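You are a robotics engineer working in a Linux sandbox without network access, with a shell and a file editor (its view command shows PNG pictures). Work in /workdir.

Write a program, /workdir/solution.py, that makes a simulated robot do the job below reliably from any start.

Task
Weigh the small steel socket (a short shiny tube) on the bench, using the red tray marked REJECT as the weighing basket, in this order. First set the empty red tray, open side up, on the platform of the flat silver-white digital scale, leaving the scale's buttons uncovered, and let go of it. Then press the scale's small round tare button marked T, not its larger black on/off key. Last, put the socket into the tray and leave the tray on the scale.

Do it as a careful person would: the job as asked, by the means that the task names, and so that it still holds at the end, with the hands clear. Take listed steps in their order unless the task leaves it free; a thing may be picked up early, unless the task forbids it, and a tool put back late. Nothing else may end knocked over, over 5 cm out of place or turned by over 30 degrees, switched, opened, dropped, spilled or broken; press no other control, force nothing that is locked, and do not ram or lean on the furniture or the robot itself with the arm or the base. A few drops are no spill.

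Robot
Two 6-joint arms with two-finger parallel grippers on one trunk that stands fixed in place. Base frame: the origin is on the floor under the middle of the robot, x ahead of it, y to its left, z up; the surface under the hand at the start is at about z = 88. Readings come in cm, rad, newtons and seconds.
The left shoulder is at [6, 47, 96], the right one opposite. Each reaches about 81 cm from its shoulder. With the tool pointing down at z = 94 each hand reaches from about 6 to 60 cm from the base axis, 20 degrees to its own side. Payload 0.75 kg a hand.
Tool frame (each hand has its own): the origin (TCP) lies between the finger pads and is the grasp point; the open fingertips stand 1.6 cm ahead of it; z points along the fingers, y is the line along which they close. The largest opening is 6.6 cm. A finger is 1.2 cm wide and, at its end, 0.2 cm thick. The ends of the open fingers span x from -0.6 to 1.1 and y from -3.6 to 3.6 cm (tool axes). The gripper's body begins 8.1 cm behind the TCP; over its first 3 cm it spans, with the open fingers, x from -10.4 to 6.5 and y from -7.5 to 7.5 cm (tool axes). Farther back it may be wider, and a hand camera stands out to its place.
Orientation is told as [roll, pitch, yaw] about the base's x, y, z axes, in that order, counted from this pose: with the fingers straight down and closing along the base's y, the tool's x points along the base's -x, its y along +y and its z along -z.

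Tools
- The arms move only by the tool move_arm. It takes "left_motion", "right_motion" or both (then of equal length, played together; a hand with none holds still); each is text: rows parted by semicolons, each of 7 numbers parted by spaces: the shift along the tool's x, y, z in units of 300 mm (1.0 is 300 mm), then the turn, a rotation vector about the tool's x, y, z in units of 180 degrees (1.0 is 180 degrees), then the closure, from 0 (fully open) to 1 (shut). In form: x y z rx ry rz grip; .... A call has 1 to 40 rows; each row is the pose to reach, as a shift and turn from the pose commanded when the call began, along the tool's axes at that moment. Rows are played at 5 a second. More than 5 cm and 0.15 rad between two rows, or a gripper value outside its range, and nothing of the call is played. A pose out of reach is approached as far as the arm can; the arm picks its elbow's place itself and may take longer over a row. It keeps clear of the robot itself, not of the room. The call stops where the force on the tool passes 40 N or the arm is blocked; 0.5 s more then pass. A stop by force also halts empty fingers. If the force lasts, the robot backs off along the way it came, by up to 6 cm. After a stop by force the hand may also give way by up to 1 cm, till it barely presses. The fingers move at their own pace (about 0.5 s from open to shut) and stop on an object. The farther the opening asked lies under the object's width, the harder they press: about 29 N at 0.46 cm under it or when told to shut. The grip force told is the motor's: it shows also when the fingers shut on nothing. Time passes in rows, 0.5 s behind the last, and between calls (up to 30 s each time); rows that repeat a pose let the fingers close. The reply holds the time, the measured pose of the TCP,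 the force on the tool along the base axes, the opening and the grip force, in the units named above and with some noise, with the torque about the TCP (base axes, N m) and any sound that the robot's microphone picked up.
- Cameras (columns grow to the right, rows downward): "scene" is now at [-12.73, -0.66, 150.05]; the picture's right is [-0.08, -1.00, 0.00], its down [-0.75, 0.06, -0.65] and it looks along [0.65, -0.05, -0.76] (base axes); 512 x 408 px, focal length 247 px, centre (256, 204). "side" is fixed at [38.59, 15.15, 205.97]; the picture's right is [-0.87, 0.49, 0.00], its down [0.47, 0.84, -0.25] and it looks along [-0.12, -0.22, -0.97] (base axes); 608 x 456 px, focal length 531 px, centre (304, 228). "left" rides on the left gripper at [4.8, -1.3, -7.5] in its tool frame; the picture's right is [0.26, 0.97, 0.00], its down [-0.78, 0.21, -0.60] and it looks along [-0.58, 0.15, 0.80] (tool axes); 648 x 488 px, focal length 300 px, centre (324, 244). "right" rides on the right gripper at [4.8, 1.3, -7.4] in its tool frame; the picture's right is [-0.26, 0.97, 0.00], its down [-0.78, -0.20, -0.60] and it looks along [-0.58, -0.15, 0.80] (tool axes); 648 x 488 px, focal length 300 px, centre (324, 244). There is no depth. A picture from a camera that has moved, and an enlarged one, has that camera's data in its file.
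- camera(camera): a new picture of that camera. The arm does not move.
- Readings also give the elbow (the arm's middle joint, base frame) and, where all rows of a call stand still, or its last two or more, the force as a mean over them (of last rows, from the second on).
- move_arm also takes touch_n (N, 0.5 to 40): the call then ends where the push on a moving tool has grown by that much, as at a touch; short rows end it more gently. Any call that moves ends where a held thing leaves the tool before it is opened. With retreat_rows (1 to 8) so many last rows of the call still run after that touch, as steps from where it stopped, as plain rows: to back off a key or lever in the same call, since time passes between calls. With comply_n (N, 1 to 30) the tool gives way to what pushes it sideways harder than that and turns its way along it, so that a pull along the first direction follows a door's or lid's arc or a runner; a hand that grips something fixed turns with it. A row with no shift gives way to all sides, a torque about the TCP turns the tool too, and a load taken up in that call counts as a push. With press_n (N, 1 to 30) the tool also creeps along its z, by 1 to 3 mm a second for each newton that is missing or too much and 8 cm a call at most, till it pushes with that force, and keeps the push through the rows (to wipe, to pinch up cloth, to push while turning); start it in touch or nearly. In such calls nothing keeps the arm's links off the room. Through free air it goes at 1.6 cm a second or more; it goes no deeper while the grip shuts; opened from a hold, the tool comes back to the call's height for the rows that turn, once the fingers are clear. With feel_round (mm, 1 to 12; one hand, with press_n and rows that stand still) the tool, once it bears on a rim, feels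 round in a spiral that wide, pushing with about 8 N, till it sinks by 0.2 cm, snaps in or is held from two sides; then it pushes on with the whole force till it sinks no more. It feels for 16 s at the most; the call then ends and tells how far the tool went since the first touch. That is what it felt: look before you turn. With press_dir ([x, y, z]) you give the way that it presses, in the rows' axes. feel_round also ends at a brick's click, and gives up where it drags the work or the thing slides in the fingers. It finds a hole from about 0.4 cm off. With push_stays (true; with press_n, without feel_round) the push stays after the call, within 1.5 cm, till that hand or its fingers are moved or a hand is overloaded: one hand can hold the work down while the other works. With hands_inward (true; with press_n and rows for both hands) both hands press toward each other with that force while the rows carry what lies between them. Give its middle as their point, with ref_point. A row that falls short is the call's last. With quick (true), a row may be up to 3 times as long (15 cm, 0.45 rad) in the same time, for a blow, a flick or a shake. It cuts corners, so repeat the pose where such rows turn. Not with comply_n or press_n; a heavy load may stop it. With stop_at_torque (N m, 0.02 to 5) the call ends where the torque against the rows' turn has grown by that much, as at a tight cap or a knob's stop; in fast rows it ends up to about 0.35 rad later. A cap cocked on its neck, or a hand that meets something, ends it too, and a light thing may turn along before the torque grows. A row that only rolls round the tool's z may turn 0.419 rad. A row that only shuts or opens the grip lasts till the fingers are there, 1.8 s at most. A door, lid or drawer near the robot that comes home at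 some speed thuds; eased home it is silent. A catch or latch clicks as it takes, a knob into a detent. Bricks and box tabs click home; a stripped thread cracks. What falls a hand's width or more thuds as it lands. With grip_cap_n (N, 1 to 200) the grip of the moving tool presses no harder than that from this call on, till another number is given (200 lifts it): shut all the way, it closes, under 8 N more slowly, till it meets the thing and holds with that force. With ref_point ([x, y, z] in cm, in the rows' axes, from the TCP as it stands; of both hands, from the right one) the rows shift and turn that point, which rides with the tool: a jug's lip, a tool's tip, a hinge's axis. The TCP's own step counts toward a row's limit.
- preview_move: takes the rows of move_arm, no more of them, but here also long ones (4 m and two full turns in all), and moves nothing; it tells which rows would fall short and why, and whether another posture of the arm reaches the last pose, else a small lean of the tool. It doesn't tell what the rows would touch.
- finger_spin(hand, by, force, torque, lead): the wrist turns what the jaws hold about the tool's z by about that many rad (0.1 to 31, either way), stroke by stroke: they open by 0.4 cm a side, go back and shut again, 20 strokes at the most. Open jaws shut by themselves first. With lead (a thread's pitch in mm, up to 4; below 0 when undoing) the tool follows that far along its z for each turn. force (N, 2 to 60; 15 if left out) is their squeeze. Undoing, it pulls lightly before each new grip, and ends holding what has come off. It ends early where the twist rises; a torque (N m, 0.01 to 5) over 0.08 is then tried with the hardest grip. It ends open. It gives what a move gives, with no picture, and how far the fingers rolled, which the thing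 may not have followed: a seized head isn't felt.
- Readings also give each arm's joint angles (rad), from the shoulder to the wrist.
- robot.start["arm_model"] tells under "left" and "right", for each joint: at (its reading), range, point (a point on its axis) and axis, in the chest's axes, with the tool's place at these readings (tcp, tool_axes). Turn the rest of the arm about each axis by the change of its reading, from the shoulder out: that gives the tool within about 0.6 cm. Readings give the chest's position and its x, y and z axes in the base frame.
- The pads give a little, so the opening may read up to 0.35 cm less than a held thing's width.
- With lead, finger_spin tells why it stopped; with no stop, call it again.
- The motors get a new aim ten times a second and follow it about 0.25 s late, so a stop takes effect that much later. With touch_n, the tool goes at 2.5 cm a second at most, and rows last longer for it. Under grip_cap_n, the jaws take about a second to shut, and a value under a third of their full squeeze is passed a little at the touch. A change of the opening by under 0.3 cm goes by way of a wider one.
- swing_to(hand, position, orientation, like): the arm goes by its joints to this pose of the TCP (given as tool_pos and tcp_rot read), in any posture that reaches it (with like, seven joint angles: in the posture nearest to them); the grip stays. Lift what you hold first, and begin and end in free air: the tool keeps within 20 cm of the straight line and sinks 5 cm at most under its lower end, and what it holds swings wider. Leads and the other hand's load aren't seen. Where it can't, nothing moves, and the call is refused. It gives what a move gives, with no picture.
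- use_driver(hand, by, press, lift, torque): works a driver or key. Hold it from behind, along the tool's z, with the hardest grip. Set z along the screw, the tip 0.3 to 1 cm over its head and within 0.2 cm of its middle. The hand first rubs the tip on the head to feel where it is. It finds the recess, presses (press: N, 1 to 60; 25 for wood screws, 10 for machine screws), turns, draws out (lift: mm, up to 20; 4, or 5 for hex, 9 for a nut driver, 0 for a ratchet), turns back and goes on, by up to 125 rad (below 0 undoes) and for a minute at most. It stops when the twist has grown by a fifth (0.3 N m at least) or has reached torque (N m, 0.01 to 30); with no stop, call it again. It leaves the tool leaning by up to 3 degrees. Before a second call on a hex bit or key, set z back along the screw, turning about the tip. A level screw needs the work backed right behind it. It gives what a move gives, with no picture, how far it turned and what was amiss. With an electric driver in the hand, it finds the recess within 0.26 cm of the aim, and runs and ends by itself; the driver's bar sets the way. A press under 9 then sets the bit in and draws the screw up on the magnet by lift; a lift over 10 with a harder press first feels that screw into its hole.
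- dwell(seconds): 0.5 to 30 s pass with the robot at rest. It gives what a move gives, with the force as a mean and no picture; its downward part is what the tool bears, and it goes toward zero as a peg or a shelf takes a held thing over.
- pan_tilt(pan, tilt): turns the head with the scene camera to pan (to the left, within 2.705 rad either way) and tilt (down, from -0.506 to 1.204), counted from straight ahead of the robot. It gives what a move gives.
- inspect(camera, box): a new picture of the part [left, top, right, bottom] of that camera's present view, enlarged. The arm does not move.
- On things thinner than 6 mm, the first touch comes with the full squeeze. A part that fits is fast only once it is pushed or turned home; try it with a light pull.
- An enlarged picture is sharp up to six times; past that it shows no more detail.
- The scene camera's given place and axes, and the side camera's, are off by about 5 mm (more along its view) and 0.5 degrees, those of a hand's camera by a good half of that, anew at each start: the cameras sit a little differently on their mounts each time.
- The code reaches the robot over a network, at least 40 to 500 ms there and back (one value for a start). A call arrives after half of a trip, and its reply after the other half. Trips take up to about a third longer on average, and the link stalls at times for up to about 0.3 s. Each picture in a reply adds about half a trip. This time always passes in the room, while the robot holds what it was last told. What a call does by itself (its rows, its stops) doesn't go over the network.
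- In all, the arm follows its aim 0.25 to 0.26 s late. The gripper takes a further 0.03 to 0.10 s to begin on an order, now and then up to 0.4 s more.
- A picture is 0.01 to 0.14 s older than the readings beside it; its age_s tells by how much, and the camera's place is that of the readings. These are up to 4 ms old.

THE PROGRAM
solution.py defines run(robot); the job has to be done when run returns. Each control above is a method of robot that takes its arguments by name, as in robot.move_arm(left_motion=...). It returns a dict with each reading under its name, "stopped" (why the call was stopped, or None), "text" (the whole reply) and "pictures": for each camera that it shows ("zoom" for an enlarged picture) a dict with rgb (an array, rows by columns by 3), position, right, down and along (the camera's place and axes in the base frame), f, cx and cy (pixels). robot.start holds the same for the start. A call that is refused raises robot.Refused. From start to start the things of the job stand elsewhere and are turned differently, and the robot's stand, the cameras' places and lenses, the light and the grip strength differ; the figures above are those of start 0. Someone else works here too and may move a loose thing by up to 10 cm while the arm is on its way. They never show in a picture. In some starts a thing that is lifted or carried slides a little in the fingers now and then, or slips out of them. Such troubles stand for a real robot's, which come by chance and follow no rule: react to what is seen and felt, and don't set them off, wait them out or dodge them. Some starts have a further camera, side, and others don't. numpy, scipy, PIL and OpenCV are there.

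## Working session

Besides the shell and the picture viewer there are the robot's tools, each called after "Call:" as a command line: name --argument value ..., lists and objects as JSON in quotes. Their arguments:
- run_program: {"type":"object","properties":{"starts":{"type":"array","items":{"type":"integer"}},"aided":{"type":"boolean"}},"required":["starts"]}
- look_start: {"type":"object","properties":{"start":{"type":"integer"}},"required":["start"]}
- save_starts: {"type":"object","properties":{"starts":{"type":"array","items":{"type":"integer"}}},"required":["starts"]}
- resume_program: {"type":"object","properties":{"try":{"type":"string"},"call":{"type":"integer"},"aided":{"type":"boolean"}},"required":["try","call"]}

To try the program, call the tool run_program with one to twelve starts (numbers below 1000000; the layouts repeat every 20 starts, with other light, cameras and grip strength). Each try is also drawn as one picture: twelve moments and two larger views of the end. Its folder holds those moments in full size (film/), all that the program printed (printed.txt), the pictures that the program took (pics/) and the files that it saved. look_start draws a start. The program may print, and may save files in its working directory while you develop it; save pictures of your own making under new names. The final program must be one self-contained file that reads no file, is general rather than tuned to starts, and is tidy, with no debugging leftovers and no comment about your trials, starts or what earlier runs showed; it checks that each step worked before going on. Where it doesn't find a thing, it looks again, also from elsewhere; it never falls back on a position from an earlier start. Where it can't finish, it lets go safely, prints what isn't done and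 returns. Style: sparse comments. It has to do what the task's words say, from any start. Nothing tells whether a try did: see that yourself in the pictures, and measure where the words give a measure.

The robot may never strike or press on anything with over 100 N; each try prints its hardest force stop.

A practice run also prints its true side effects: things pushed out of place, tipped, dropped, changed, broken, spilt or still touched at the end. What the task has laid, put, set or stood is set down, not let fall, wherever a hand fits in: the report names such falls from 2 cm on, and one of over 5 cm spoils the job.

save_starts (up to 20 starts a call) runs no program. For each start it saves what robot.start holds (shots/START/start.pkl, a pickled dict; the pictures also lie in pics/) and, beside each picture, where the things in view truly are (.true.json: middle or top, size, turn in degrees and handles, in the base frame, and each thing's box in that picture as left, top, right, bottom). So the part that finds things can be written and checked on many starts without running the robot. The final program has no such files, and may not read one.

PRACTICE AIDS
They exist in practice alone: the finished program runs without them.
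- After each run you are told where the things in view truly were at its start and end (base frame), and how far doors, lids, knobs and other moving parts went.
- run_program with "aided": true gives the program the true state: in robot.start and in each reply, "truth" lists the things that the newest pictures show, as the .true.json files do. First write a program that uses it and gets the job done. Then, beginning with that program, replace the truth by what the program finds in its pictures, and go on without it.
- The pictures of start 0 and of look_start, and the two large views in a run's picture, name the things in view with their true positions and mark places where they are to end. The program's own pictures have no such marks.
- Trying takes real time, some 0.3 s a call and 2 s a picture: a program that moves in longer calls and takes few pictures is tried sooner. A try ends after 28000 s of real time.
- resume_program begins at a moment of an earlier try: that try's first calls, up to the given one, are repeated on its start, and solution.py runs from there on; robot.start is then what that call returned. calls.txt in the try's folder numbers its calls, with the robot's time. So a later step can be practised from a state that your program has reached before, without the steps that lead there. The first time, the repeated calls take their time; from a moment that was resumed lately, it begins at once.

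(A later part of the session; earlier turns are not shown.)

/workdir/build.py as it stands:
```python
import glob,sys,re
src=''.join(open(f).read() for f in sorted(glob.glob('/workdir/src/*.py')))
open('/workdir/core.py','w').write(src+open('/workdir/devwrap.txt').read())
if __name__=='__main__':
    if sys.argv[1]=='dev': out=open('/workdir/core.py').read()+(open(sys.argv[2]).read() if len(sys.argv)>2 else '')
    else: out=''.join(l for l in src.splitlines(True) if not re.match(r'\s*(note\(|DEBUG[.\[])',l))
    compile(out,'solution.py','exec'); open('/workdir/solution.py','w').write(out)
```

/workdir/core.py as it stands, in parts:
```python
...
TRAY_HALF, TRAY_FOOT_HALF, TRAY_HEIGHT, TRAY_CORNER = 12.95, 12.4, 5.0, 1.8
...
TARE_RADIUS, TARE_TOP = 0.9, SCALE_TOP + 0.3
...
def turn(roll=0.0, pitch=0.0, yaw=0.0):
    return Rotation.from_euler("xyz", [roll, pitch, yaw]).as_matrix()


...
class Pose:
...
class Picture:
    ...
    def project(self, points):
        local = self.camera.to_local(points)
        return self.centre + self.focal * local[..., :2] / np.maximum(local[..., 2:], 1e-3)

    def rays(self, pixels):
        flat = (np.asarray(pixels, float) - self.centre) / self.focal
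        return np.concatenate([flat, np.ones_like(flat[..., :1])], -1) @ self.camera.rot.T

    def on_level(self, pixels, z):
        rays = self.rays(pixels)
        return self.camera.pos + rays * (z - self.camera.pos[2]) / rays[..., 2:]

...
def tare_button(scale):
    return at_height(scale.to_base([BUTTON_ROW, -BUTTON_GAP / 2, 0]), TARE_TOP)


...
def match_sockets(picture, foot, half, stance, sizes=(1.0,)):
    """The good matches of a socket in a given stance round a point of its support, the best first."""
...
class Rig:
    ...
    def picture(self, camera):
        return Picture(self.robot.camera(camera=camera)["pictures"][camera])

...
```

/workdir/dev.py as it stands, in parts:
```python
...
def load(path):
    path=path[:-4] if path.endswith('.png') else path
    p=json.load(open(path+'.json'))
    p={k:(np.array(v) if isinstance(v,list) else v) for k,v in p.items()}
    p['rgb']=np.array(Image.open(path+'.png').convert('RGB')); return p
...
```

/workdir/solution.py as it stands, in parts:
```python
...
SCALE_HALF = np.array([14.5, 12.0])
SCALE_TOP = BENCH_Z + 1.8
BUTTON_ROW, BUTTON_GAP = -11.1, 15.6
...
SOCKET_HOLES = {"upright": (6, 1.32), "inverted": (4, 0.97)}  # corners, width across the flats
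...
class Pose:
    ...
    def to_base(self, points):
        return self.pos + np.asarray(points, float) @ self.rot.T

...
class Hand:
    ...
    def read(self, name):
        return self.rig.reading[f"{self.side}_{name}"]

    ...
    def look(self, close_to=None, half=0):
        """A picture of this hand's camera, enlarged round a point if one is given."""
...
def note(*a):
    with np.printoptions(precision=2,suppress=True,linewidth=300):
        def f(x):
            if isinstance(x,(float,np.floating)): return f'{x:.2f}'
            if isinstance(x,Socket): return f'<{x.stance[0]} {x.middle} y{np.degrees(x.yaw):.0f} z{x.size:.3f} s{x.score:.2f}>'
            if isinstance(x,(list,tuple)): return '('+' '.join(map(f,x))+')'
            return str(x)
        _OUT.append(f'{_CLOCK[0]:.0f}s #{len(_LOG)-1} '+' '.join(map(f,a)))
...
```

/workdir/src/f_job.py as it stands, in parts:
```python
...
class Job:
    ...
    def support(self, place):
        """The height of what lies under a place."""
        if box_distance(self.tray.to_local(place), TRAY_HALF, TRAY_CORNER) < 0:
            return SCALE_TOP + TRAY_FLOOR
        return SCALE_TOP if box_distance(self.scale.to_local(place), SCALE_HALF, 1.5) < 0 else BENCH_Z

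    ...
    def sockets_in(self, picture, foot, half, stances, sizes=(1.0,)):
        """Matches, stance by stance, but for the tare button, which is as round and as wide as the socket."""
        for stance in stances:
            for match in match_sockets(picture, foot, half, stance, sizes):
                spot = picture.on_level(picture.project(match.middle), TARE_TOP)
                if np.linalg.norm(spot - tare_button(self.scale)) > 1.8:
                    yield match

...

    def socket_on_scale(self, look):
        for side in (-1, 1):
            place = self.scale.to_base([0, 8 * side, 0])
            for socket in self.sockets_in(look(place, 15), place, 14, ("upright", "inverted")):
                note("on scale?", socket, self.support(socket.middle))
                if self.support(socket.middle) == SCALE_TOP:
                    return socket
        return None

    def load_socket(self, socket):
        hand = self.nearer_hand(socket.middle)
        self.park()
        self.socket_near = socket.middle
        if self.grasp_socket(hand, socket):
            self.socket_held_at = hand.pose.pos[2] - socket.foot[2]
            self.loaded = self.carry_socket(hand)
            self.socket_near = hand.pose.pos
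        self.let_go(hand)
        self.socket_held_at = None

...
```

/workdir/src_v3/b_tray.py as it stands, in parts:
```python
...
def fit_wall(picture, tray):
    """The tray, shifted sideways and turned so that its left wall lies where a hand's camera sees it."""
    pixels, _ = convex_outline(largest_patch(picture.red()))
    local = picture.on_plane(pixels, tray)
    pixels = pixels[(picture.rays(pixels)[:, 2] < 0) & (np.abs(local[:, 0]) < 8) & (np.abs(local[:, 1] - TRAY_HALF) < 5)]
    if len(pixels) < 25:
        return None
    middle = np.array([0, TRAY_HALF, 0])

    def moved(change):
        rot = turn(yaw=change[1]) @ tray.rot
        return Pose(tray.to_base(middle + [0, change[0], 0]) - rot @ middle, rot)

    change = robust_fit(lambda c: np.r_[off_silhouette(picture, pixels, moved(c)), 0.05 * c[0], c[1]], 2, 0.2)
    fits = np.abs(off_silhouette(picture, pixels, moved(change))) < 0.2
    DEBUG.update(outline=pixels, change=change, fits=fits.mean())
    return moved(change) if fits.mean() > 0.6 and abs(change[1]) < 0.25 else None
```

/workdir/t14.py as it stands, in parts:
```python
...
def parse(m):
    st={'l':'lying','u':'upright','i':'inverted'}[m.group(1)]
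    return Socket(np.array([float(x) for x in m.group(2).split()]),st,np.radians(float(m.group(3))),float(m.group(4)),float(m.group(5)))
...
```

```bash
cd /workdir && for s in 30 15 6; do echo == $s; sed -n '/FORCED/,$p' runs/016_start$s/out.txt | grep -v "in tray? .* False\|on bench? <l.* False" | cut -c1-170 | head -60; done
```

```text
== 30
115s #63 FORCED DROP at row 6 13
118s #63 right to [34.86 -6.94 98.96] lag [ 1.6  -6.57 -0.56] F (-6.50 -13.10 -2.50) open 0.00 stopped in row 0: forced None
119s #63 right to [ 36.46 -13.51 104.  ] lag [ 0.16  0.34 -1.65] F (0.30 -0.60 -8.60) open 0.00 None None
123s #63 right to [ 26. -54. 113.] lag [-0.1   0.4  -0.36] F (-6.50 2.70 -9.90) open 0.00 None None
124s #65 tray ([36.9  -4.1  94.82] [-0.2  0.1 -1.4]) [30 30 30 30]
124s #67 scale [32.94 -6.78 89.8 ] -0.05 15.65 [1.78 2.35]
124s #67 placed? off [-0.15 -0.11  0.02] free 1.84 yaw -1.38 tilt 0.18
124s #68 changed [ 36.14 -24.07  88.  ]
124s #69 moved <l [ 35.55 -23.76  88.92] y161 z0.986 s0.68>
132s #70 right to [ 35.59 -23.64 105.  ] lag [-0.2  -0.38 -0.48] F (-10.20 -8.10 -5.20) open 4.60 None None
133s #70 right to [ 35.59 -23.64  98.81] lag [0.02 0.06 0.12] F (2.00 0.40 7.00) open 4.60 None None
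133s #72 sight <l [ 35.21 -24.6   88.92] y152 z0.952 s0.77> <l [ 35.35 -24.39  88.1 ] y152 z1.000 s0.77>
133s #72 heading 61.73
138s #72 right to [ 35.39 -24.34  93.36] lag [-0.05 -0.02 -0.02] F (1.90 0.40 6.50) open 4.60 None None
138s #74 sight <l [ 35.61 -23.95  88.1 ] y154 z1.048 s0.87> <l [ 35.42 -24.18  88.63] y154 z1.000 s0.87>
139s #74 right to [ 35.53 -24.06  92.04] lag [ 0.01 -0.05  0.05] F (2.00 -0.60 5.70) open 4.60 None None
139s #76 sight <l [ 35.4  -24.15  88.63] y154 z1.002 s0.83> <l [ 35.39 -24.16  88.65] y154 z1.000 s0.83>
142s #76 right to [ 35.44 -24.    89.49] lag [ 0.01 -0.09  0.27] F (-0.60 -1.20 -0.90) open 4.60 stopped in row 6 (right hand): the force on the tool changed by as much a
142s #78 sight <l [ 35.44 -24.12  88.65] y153 z1.032 s0.80> <l [ 35.32 -24.27  88.89] y153 z1.000 s0.80>
142s #78 miss [ 0.09  0.03 -0.04]
145s #78 right to [ 35.45 -24.    89.76] lag [-0.21 -0.24 -0.  ] F (-6.20 -4.50 0.00) open 2.73 None None
147s #78 right to [ 35.45 -24.    98.46] lag [-0.22 -0.14 -1.09] F (-0.20 -0.30 -10.00) open 2.73 None None
150s #78 right to [34.85 -6.94 98.46] lag [-0.04 -0.35 -0.21] F (-10.30 -15.00 -5.30) open 2.73 None None
150s #79 tray ([36.91 -4.11 94.78] [-0.1  0.  -1.4]) [19 30 30 30]
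151s #79 right to [34.87 -6.95 93.96] lag [ 0.02 -0.06  0.49] F (2.20 3.00 6.60) open 2.73 None None
154s #79 right to [34.87 -6.95 91.26] lag [-0.01 -0.09  0.72] F (-3.10 -5.80 -2.30) open 2.73 stopped in row 10 (right hand): the force on the tool changed by as much as 
154s #79 set down at 0.02
156s #79 right to [34.87 -6.95 91.98] lag [-0.01 -0.18  0.02] F (0.90 -0.50 0.70) open 4.72 None None
159s #79 right to [ 34.87  -6.95 104.  ] lag [ 0.13  0.03 -1.21] F (-0.70 -2.10 -7.70) open 4.72 None None
162s #79 right to [ 26. -54. 113.] lag [-0.01  0.28  0.6 ] F (-6.70 2.50 -9.90) open 4.72 None None
163s #81 tray ([36.94 -4.08 94.79] [-0.2  0.  -1.4]) [30 30 30 30]
163s #83 scale [32.94 -6.78 89.8 ] -0.05 15.65 [1.78 2.35]
163s #83 placed? off [-0.11 -0.09 -0.01] free 1.89 yaw -1.37 tilt 0.18
163s #84 in tray? <l [34.79 -6.82 91.12] y142 z0.994 s0.68> True 0.34
== 15
194s #84 FORCED DROP at row 7 15
197s #84 right to [ 38.98 -13.36  98.8 ] lag [-1.21 -8.41 -0.56] F (-13.60 -11.80 -5.10) open 0.00 stopped in row 0: forced None
199s #84 right to [ 37.77 -21.77 104.  ] lag [ 0.07  0.11 -0.54] F (-9.50 -6.80 -8.50) open 0.00 None None
202s #84 right to [ 26. -54. 113.] lag [ 0.47  0.15 -0.52] F (0.10 1.60 -10.00) open 0.00 None None
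203s #86 tray ([ 41.43 -10.86  94.9 ] [-0.2  0.1 -1.4]) [30 30 30 30]
203s #88 scale [ 37.62 -14.03  89.8 ] -0.36 15.71 [1.82 2.4 ]
203s #88 placed? off [-0.32  0.4   0.1 ] free 1.72 yaw -1.05 tilt 0.23
203s #89 changed [ 30.43 -37.01  88.  ]
203s #90 changed [ 34.94 -40.02  88.  ]
203s #91 moved <l [ 35.14 -39.75  88.92] y46 z1.007 s0.58>
214s #92 right to [ 35.23 -39.66 105.  ] lag [-0.09 -0.23  0.05] F (1.50 -0.90 5.60) open 4.63 None None
215s #92 right to [ 35.23 -39.66  98.81] lag [-0.1  -0.14  0.21] F (1.60 -1.30 6.70) open 4.63 None None
215s #94 sight <l [ 35.01 -38.6   88.92] y47 z1.136 s0.65> <l [ 34.55 -38.98  90.4 ] y47 z1.000 s0.65>
215s #94 heading 46.79
221s #94 right to [ 34.73 -38.74  95.58] lag [ 0.04 -0.1   0.12] F (3.20 -1.20 6.80) open 4.63 None None
221s #96 sight <l [ 34.58 -38.89  90.4 ] y39 z0.938 s0.74> <l [ 34.9  -38.69  89.64] y39 z1.000 s0.74>
224s #96 right to [ 34.95 -38.5   92.9 ] lag [ 0.01 -0.12  0.04] F (2.80 -0.20 6.50) open 4.63 None None
224s #98 sight <l [ 34.92 -38.78  89.64] y43 z0.941 s0.77> <l [ 35.23 -38.59  89.04] y43 z1.000 s0.77>
228s #98 right to [ 35.31 -38.38  89.89] lag [-0.14 -0.06  0.  ] F (3.50 -0.40 6.70) open 4.63 None None
228s #100 sight <l [ 35.16 -38.54  89.04] y39 z1.008 s0.48> <l [ 35.12 -38.57  89.09] y39 z1.000 s0.48>
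228s #100 miss [-0.02 -0.05 -0.09]
231s #100 right to [ 35.31 -38.38  89.89] lag [-0.13  0.   -0.07] F (3.40 -1.20 8.00) open 1.83 None None
233s #100 right to [ 35.31 -38.38  98.52] lag [-0.29 -0.04 -1.21] F (-1.00 0.90 -10.10) open 1.83 None None
238s #100 right to [ 38.98 -13.36  98.52] lag [-0.28 -0.36 -0.74] F (-11.50 -13.20 -5.70) open 1.83 None None
238s #101 tray ([ 41.49 -10.85  94.84] [-0.2  0.  -1.4]) [20 30 30 16]
240s #101 right to [ 39.03 -13.35  94.02] lag [-0.06 -0.11 -0.25] F (2.20 3.20 5.70) open 1.83 None None
242s #101 right to [ 39.03 -13.35  91.32] lag [-0.02 -0.1   0.6 ] F (-5.30 -4.20 -1.60) open 1.83 stopped in row 10 (right hand): the force on the tool changed by as much
242s #101 set down at -0.10
244s #101 right to [ 39.03 -13.35  91.92] lag [-0.17 -0.25 -0.02] F (-4.50 -5.30 -2.80) open 3.84 None None
247s #101 right to [ 39.03 -13.35 104.  ] lag [-0.01  0.17 -1.4 ] F (-1.10 -1.60 -7.40) open 3.84 None None
251s #101 right to [ 26. -54. 113.] lag [0.15 0.26 0.31] F (-0.80 1.90 -9.40) open 3.84 None None
252s #103 tray ([ 41.43 -10.86  94.9 ] [-0.2  0.1 -1.4]) [30 30 30 30]
252s #105 scale [ 37.62 -14.03  89.8 ] -0.35 15.72 [1.82 2.39]
252s #105 placed? off [-0.31  0.4   0.1 ] free 1.72 yaw -1.07 tilt 0.24
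252s #106 in tray? <l [ 38.74 -14.25  91.12] y45 z1.022 s0.73> True 0.22
== 6
115s #52 FORCED DROP at row 5 12
118s #52 right to [44.28 -7.83 99.19] lag [ 1.08 -6.65 -1.1 ] F (6.70 4.60 4.50) open 0.00 stopped in row 0: forced None
119s #52 right to [ 45.36 -14.48 104.  ] lag [ 0.74  0.66 -4.76] F (-13.90 -10.10 -14.40) open 0.00 None None
123s #52 right to [ 26. -54. 113.] lag [-0.16 -0.06 -5.11] F (9.70 -3.40 4.80) open 0.00 None None
125s #54 tray ([46.72 -5.33 94.92] [-0.3  0.1  0. ]) [30 30 30 30]
125s #56 scale [42.66 -8.38 89.8 ] -0.35 15.69 [1.8  2.41]
125s #56 placed? off [-0.06  0.28  0.12] free 2.15 yaw 0.37 tilt 0.29
125s #57 changed [ 48.78 -27.08  88.  ]
125s #58 changed [ 44.27 -22.57  88.  ]
125s #59 moved <l [ 44.35 -23.83  88.92] y100 z0.983 s0.74>
137s #60 right to [ 44.33 -23.71 105.  ] lag [-0.07 -0.27 -0.64] F (-14.70 -8.00 -7.20) open 4.56 None None
138s #60 right to [ 44.33 -23.71  98.81] lag [ 0.05 -0.18 -0.03] F (1.30 0.90 5.80) open 4.56 None None
138s #62 sight <l [ 43.84 -22.22  88.92] y110 z1.093 s0.55> <l [ 43.85 -22.89  90.26] y110 z1.000 s0.55>
138s #62 heading 109.95
144s #62 right to [ 43.75 -22.59  95.68] lag [ 0.05 -0.22 -0.16] F (3.00 0.50 6.80) open 4.56 None None
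144s #64 sight <l [ 44.2  -23.09  90.26] y95 z0.925 s0.53> <l [ 44.18 -22.61  89.36] y95 z1.000 s0.53>
146s #64 right to [ 44.08 -22.27  92.91] lag [ 0.08 -0.22 -0.12] F (2.80 0.50 6.10) open 4.56 None None
146s #66 sight <l [ 44.13 -22.55  89.36] y99 z0.902 s0.59> <l [ 44.06 -22.02  88.54] y99 z1.000 s0.59>
150s #66 right to [ 43.94 -21.68  89.54] lag [ 0.03 -0.3   0.47] F (-5.70 -2.80 -2.50) open 4.59 stopped in row 7 (right hand): the force on the tool changed by as much a
150s #68 sight <l [ 44.07 -22.1   88.54] y100 z1.053 s0.76> <l [ 44.1  -22.41  88.92] y100 z1.000 s0.76>
150s #68 miss [0.35 0.03 0.14]
153s #68 right to [ 43.97 -21.77  90.05] lag [-0.16 -0.27 -0.01] F (-3.10 -1.70 -0.30) open 1.84 None None
156s #68 right to [ 43.97 -21.77  98.74] lag [-0.09 -0.26 -1.42] F (1.20 0.60 -8.90) open 1.84 None None
159s #68 right to [44.27 -7.83 98.74] lag [-0.02 -0.43  0.09] F (-14.30 -16.40 -6.70) open 1.84 None None
159s #69 tray ([46.72 -5.33 94.92] [-0.2  0.1  0. ]) [15 30 30 30]
161s #69 right to [44.27 -7.83 94.24] lag [ 0.04 -0.34  0.52] F (2.70 0.30 4.90) open 1.84 None None
163s #69 right to [44.27 -7.83 91.54] lag [ 0.02 -0.33  3.04] F (4.60 3.50 3.30) open 1.84 stopped in row 4 (right hand): the force on the tool changed by as much as was 
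163s #69 set down at 2.34
164s #69 right to [44.27 -7.83 93.98] lag [-0.03 -0.36  0.57] F (-0.30 -0.60 3.90) open 1.84 None None
165s #69 right to [44.27 -7.83 91.54] lag [-0.07 -0.42  2.87] F (-10.20 -11.30 -4.90) open 1.84 stopped in row 2 (right hand): the force on the tool changed by as much as
165s #69 set down at 2.17
166s #69 right to [44.27 -7.83 93.81] lag [ 0.01 -0.31  0.66] F (5.10 3.90 5.20) open 1.84 None None
169s #69 right to [44.27 -7.83 91.54] lag [-0.02 -0.3   0.98] F (1.70 2.10 5.60) open 1.84 None None
169s #69 set down at 0.28
170s #69 right to [44.27 -7.83 91.54] lag [-0.04 -0.33  0.88] F (-6.20 -6.50 0.90) open 3.84 None None
173s #69 right to [ 44.27  -7.83 104.  ] lag [-0.   -0.29  0.63] F (-17.30 -18.30 -10.80) open 3.84 None None
177s #69 right to [ 26. -54. 113.] lag [ 0.37 -0.07  0.7 ] F (3.30 1.00 -7.60) open 3.84 None None
178s #71 tray ([46.72 -5.33 94.92] [-0.3  0.1  0. ]) [30 30 30 30]
178s #73 scale [42.66 -8.38 89.8 ] -0.34 15.69 [1.8  2.41]
178s #73 placed? off [-0.06  0.28  0.12] free 2.15 yaw 0.36 tilt 0.28
178s #74 in tray? <l [44.06 -9.97 91.12] y45 z0.998 s0.77> True 0.08
```

```bash
cd /workdir && cat > t15.py <<'E'
import pickle,glob,re,sys
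from core import *
def scale_of(run):
    l=[l for l in open(f'runs/{run}/out.txt') if ' scale [' in l][-1]
    m=re.search(r'scale \[(.*?)\] (\S+)',l); return Pose(np.array([float(x) for x in m.group(1).split()]),turn(yaw=np.radians(float(m.group(2)))))
for run in ['015_start30','016_start30','016_start15','016_start6','012_start22','012_start33','012_start39','014_start1']:
    L=pickle.load(open(f'runs/{run}/log.pkl','rb')); sc=scale_of(run)
    idx=[i for i,e in enumerate(L) if e[0].endswith('find_scale>scene>enlarged')]
    for i in (idx[-1],idx[-2]):
        pic=Picture(L[i][1]); out=[]
        for st in ('upright','inverted'):
            for m in match_sockets(pic,sc.pos,17,st):
                spot=pic.on_level(pic.project(m.middle),TARE_TOP)
                out.append((st[0],m.middle.round(1).tolist(),round(m.score,2),round(m.size,2),'T' if np.linalg.norm(spot-tare_button(sc))<1.8 else ''))
        print(run,i,out)
E
python3 t15.py
```

```text
015_start30 319 [('u', [20.2, -14.3, 92.6], np.float64(0.54), np.float64(0.96), 'T'), ('i', [20.2, -14.3, 92.6], np.float64(0.44), np.float64(0.96), 'T')]
015_start30 284 [('u', [20.2, -14.3, 92.6], np.float64(0.54), np.float64(0.96), 'T'), ('i', [20.2, -14.3, 92.6], np.float64(0.44), np.float64(0.96), 'T')]
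016_start30 83 [('u', [20.2, -14.3, 92.6], np.float64(0.51), np.float64(0.97), 'T'), ('i', [20.2, -14.3, 92.6], np.float64(0.48), np.float64(0.96), 'T'), ('i', [23.9, -4.8, 92.6], np.float64(0.48), np.float64(0.98), ''), ('i', [24.0, -2.1, 92.6], np.float64(0.42), np.float64(0.95), '')]
016_start30 67 [('u', [20.2, -14.3, 92.6], np.float64(0.52), np.float64(0.96), 'T'), ('i', [23.9, -4.8, 92.6], np.float64(0.52), np.float64(0.98), ''), ('i', [20.2, -14.3, 92.6], np.float64(0.47), np.float64(0.96), 'T')]
016_start15 105 [('u', [24.8, -20.8, 92.6], np.float64(0.53), np.float64(0.98), 'T'), ('i', [24.8, -20.8, 92.6], np.float64(0.48), np.float64(0.98), 'T')]
016_start15 88 [('u', [24.8, -20.8, 92.6], np.float64(0.54), np.float64(0.98), 'T'), ('i', [24.8, -20.8, 92.6], np.float64(0.48), np.float64(0.98), 'T')]
016_start6 73 [('u', [30.1, -14.9, 92.6], np.float64(0.52), np.float64(0.98), 'T'), ('i', [30.1, -14.9, 92.6], np.float64(0.45), np.float64(0.98), 'T')]
016_start6 56 [('u', [30.1, -14.9, 92.6], np.float64(0.52), np.float64(0.98), 'T'), ('i', [30.1, -14.9, 92.6], np.float64(0.45), np.float64(0.98), 'T')]
012_start22 51 [('u', [40.8, -18.7, 92.6], np.float64(0.71), np.float64(0.99), ''), ('u', [25.5, -24.8, 92.6], np.float64(0.58), np.float64(0.98), 'T'), ('i', [25.5, -24.8, 92.6], np.float64(0.48), np.float64(0.99), 'T'), ('i', [40.8, -18.7, 92.6], np.float64(0.43), np.float64(1.02), '')]
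012_start22 35 [('u', [25.5, -24.8, 92.6], np.float64(0.58), np.float64(0.98), 'T'), ('i', [25.5, -24.8, 92.6], np.float64(0.47), np.float64(0.99), 'T')]
012_start33 54 [('u', [39.2, -10.3, 92.6], np.float64(0.78), np.float64(0.97), ''), ('u', [24.9, -18.6, 92.6], np.float64(0.49), np.float64(0.97), 'T'), ('i', [24.9, -18.6, 92.6], np.float64(0.49), np.float64(0.96), 'T'), ('i', [39.2, -10.3, 92.6], np.float64(0.47), np.float64(0.99), '')]
012_start33 35 [('u', [24.9, -18.6, 92.6], np.float64(0.49), np.float64(0.97), 'T'), ('i', [24.9, -18.6, 92.6], np.float64(0.48), np.float64(0.96), 'T')]
012_start39 75 [('u', [40.2, -12.8, 92.6], np.float64(0.7), np.float64(0.99), ''), ('u', [25.6, -19.7, 92.6], np.float64(0.54), np.float64(0.97), 'T'), ('i', [25.7, -19.7, 92.6], np.float64(0.48), np.float64(0.98), 'T'), ('i', [40.2, -12.8, 92.6], np.float64(0.43), np.float64(1.02), '')]
012_start39 59 [('u', [25.6, -19.7, 92.6], np.float64(0.55), np.float64(0.97), 'T'), ('i', [25.7, -19.7, 92.6], np.float64(0.46), np.float64(0.97), 'T')]
014_start1 109 [('u', [24.6, -14.7, 92.6], np.float64(0.51), np.float64(0.96), 'T'), ('u', [39.7, -6.8, 92.6], np.float64(0.43), np.float64(0.96), ''), ('i', [39.7, -6.8, 92.6], np.float64(0.79), np.float64(0.95), ''), ('i', [24.6, -14.7, 92.6], np.float64(0.45), np.float64(0.95), 'T')]
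014_start1 93 [('u', [24.6, -14.7, 92.6], np.float64(0.51), np.float64(0.96), 'T'), ('i', [27.8, -24.4, 92.6], np.float64(0.87), np.float64(0.93), ''), ('i', [24.6, -14.7, 92.6], np.float64(0.43), np.float64(0.95), 'T')]
```

```bash
cd /workdir && python3 - <<'E'
p='src/f_job.py'; s=open(p).read()
a=s.index('    def socket_on_scale'); b=s.index('    def load_socket')
s=s[:a]+'''    def socket_on_scale(self, look):
        """Look along the two strips of the scale that the tray leaves free."""
        for place in self.scale.to_base([[0, -SCALE_HALF[1], 0], [BUTTON_ROW, 0, 0]]):
            for socket in self.sockets_in(look(place, 14), place, 13, SOCKET_HOLES):
                note("on scale?", socket, self.support(socket.middle))
                if self.support(socket.middle) == SCALE_TOP and socket.score > 0.55:
                    return socket
        return None

'''+s[b:]
open(p,'w').write(s)
E
python3 build.py final && wc solution.py && awk 'length>120{print FILENAME": "FNR": "length}' solution.py; grep -n "note\|DEBUG" solution.py
python3 - <<'E'
import ast,re,collections
src=open('/workdir/solution.py').read(); t=ast.parse(src)
names=collections.Counter(re.findall(r'[A-Za-z_]\w*',src))
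print('used once:',[n for n in {x.id for x in ast.walk(t) if isinstance(x,ast.Name) and isinstance(x.ctx,ast.Store)}|{x.name for x in ast.walk(t) if isinstance(x,(ast.FunctionDef,ast.ClassDef))}|{a.name for x in ast.walk(t) if isinstance(x,(ast.Import,ast.ImportFrom)) for a in x.names}|{x.attr for x in ast.walk(t) if isinstance(x,ast.Attribute) and isinstance(x.ctx,ast.Store)} if names[n]<2])
for f in ast.walk(t):
    if isinstance(f,ast.FunctionDef):
        st={x.id for x in ast.walk(f) if isinstance(x,ast.Name) and isinstance(x.ctx,ast.Store)}|{a.arg for a in f.args.args}
        ld={x.id for x in ast.walk(f) if isinstance(x,ast.Name) and isinstance(x.ctx,ast.Load)}
        u=st-ld-{'_','self'}
        if u: print(f.name,u)
E
```

```text
 1112  5661 50763 solution.py
solution.py: 250: 121
used once: ['numpy', 'run']
```

```bash
cd /workdir && python3 - <<'E'
p='src/b_tray.py'; s=open(p).read()
s=s.replace('''    pixels = pixels[(picture.rays(pixels)[:, 2] < 0) & (np.abs(local[:, 0]) < 8) & (np.abs(local[:, 1] - TRAY_HALF) < 5)]
''','''    on_wall = (np.abs(local[:, 0]) < 8) & (np.abs(local[:, 1] - TRAY_HALF) < 5)
    pixels = pixels[on_wall & (picture.rays(pixels)[:, 2] < 0)]
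''')
open(p,'w').write(s)
E
python3 build.py dev
```

```text
(no output)
```

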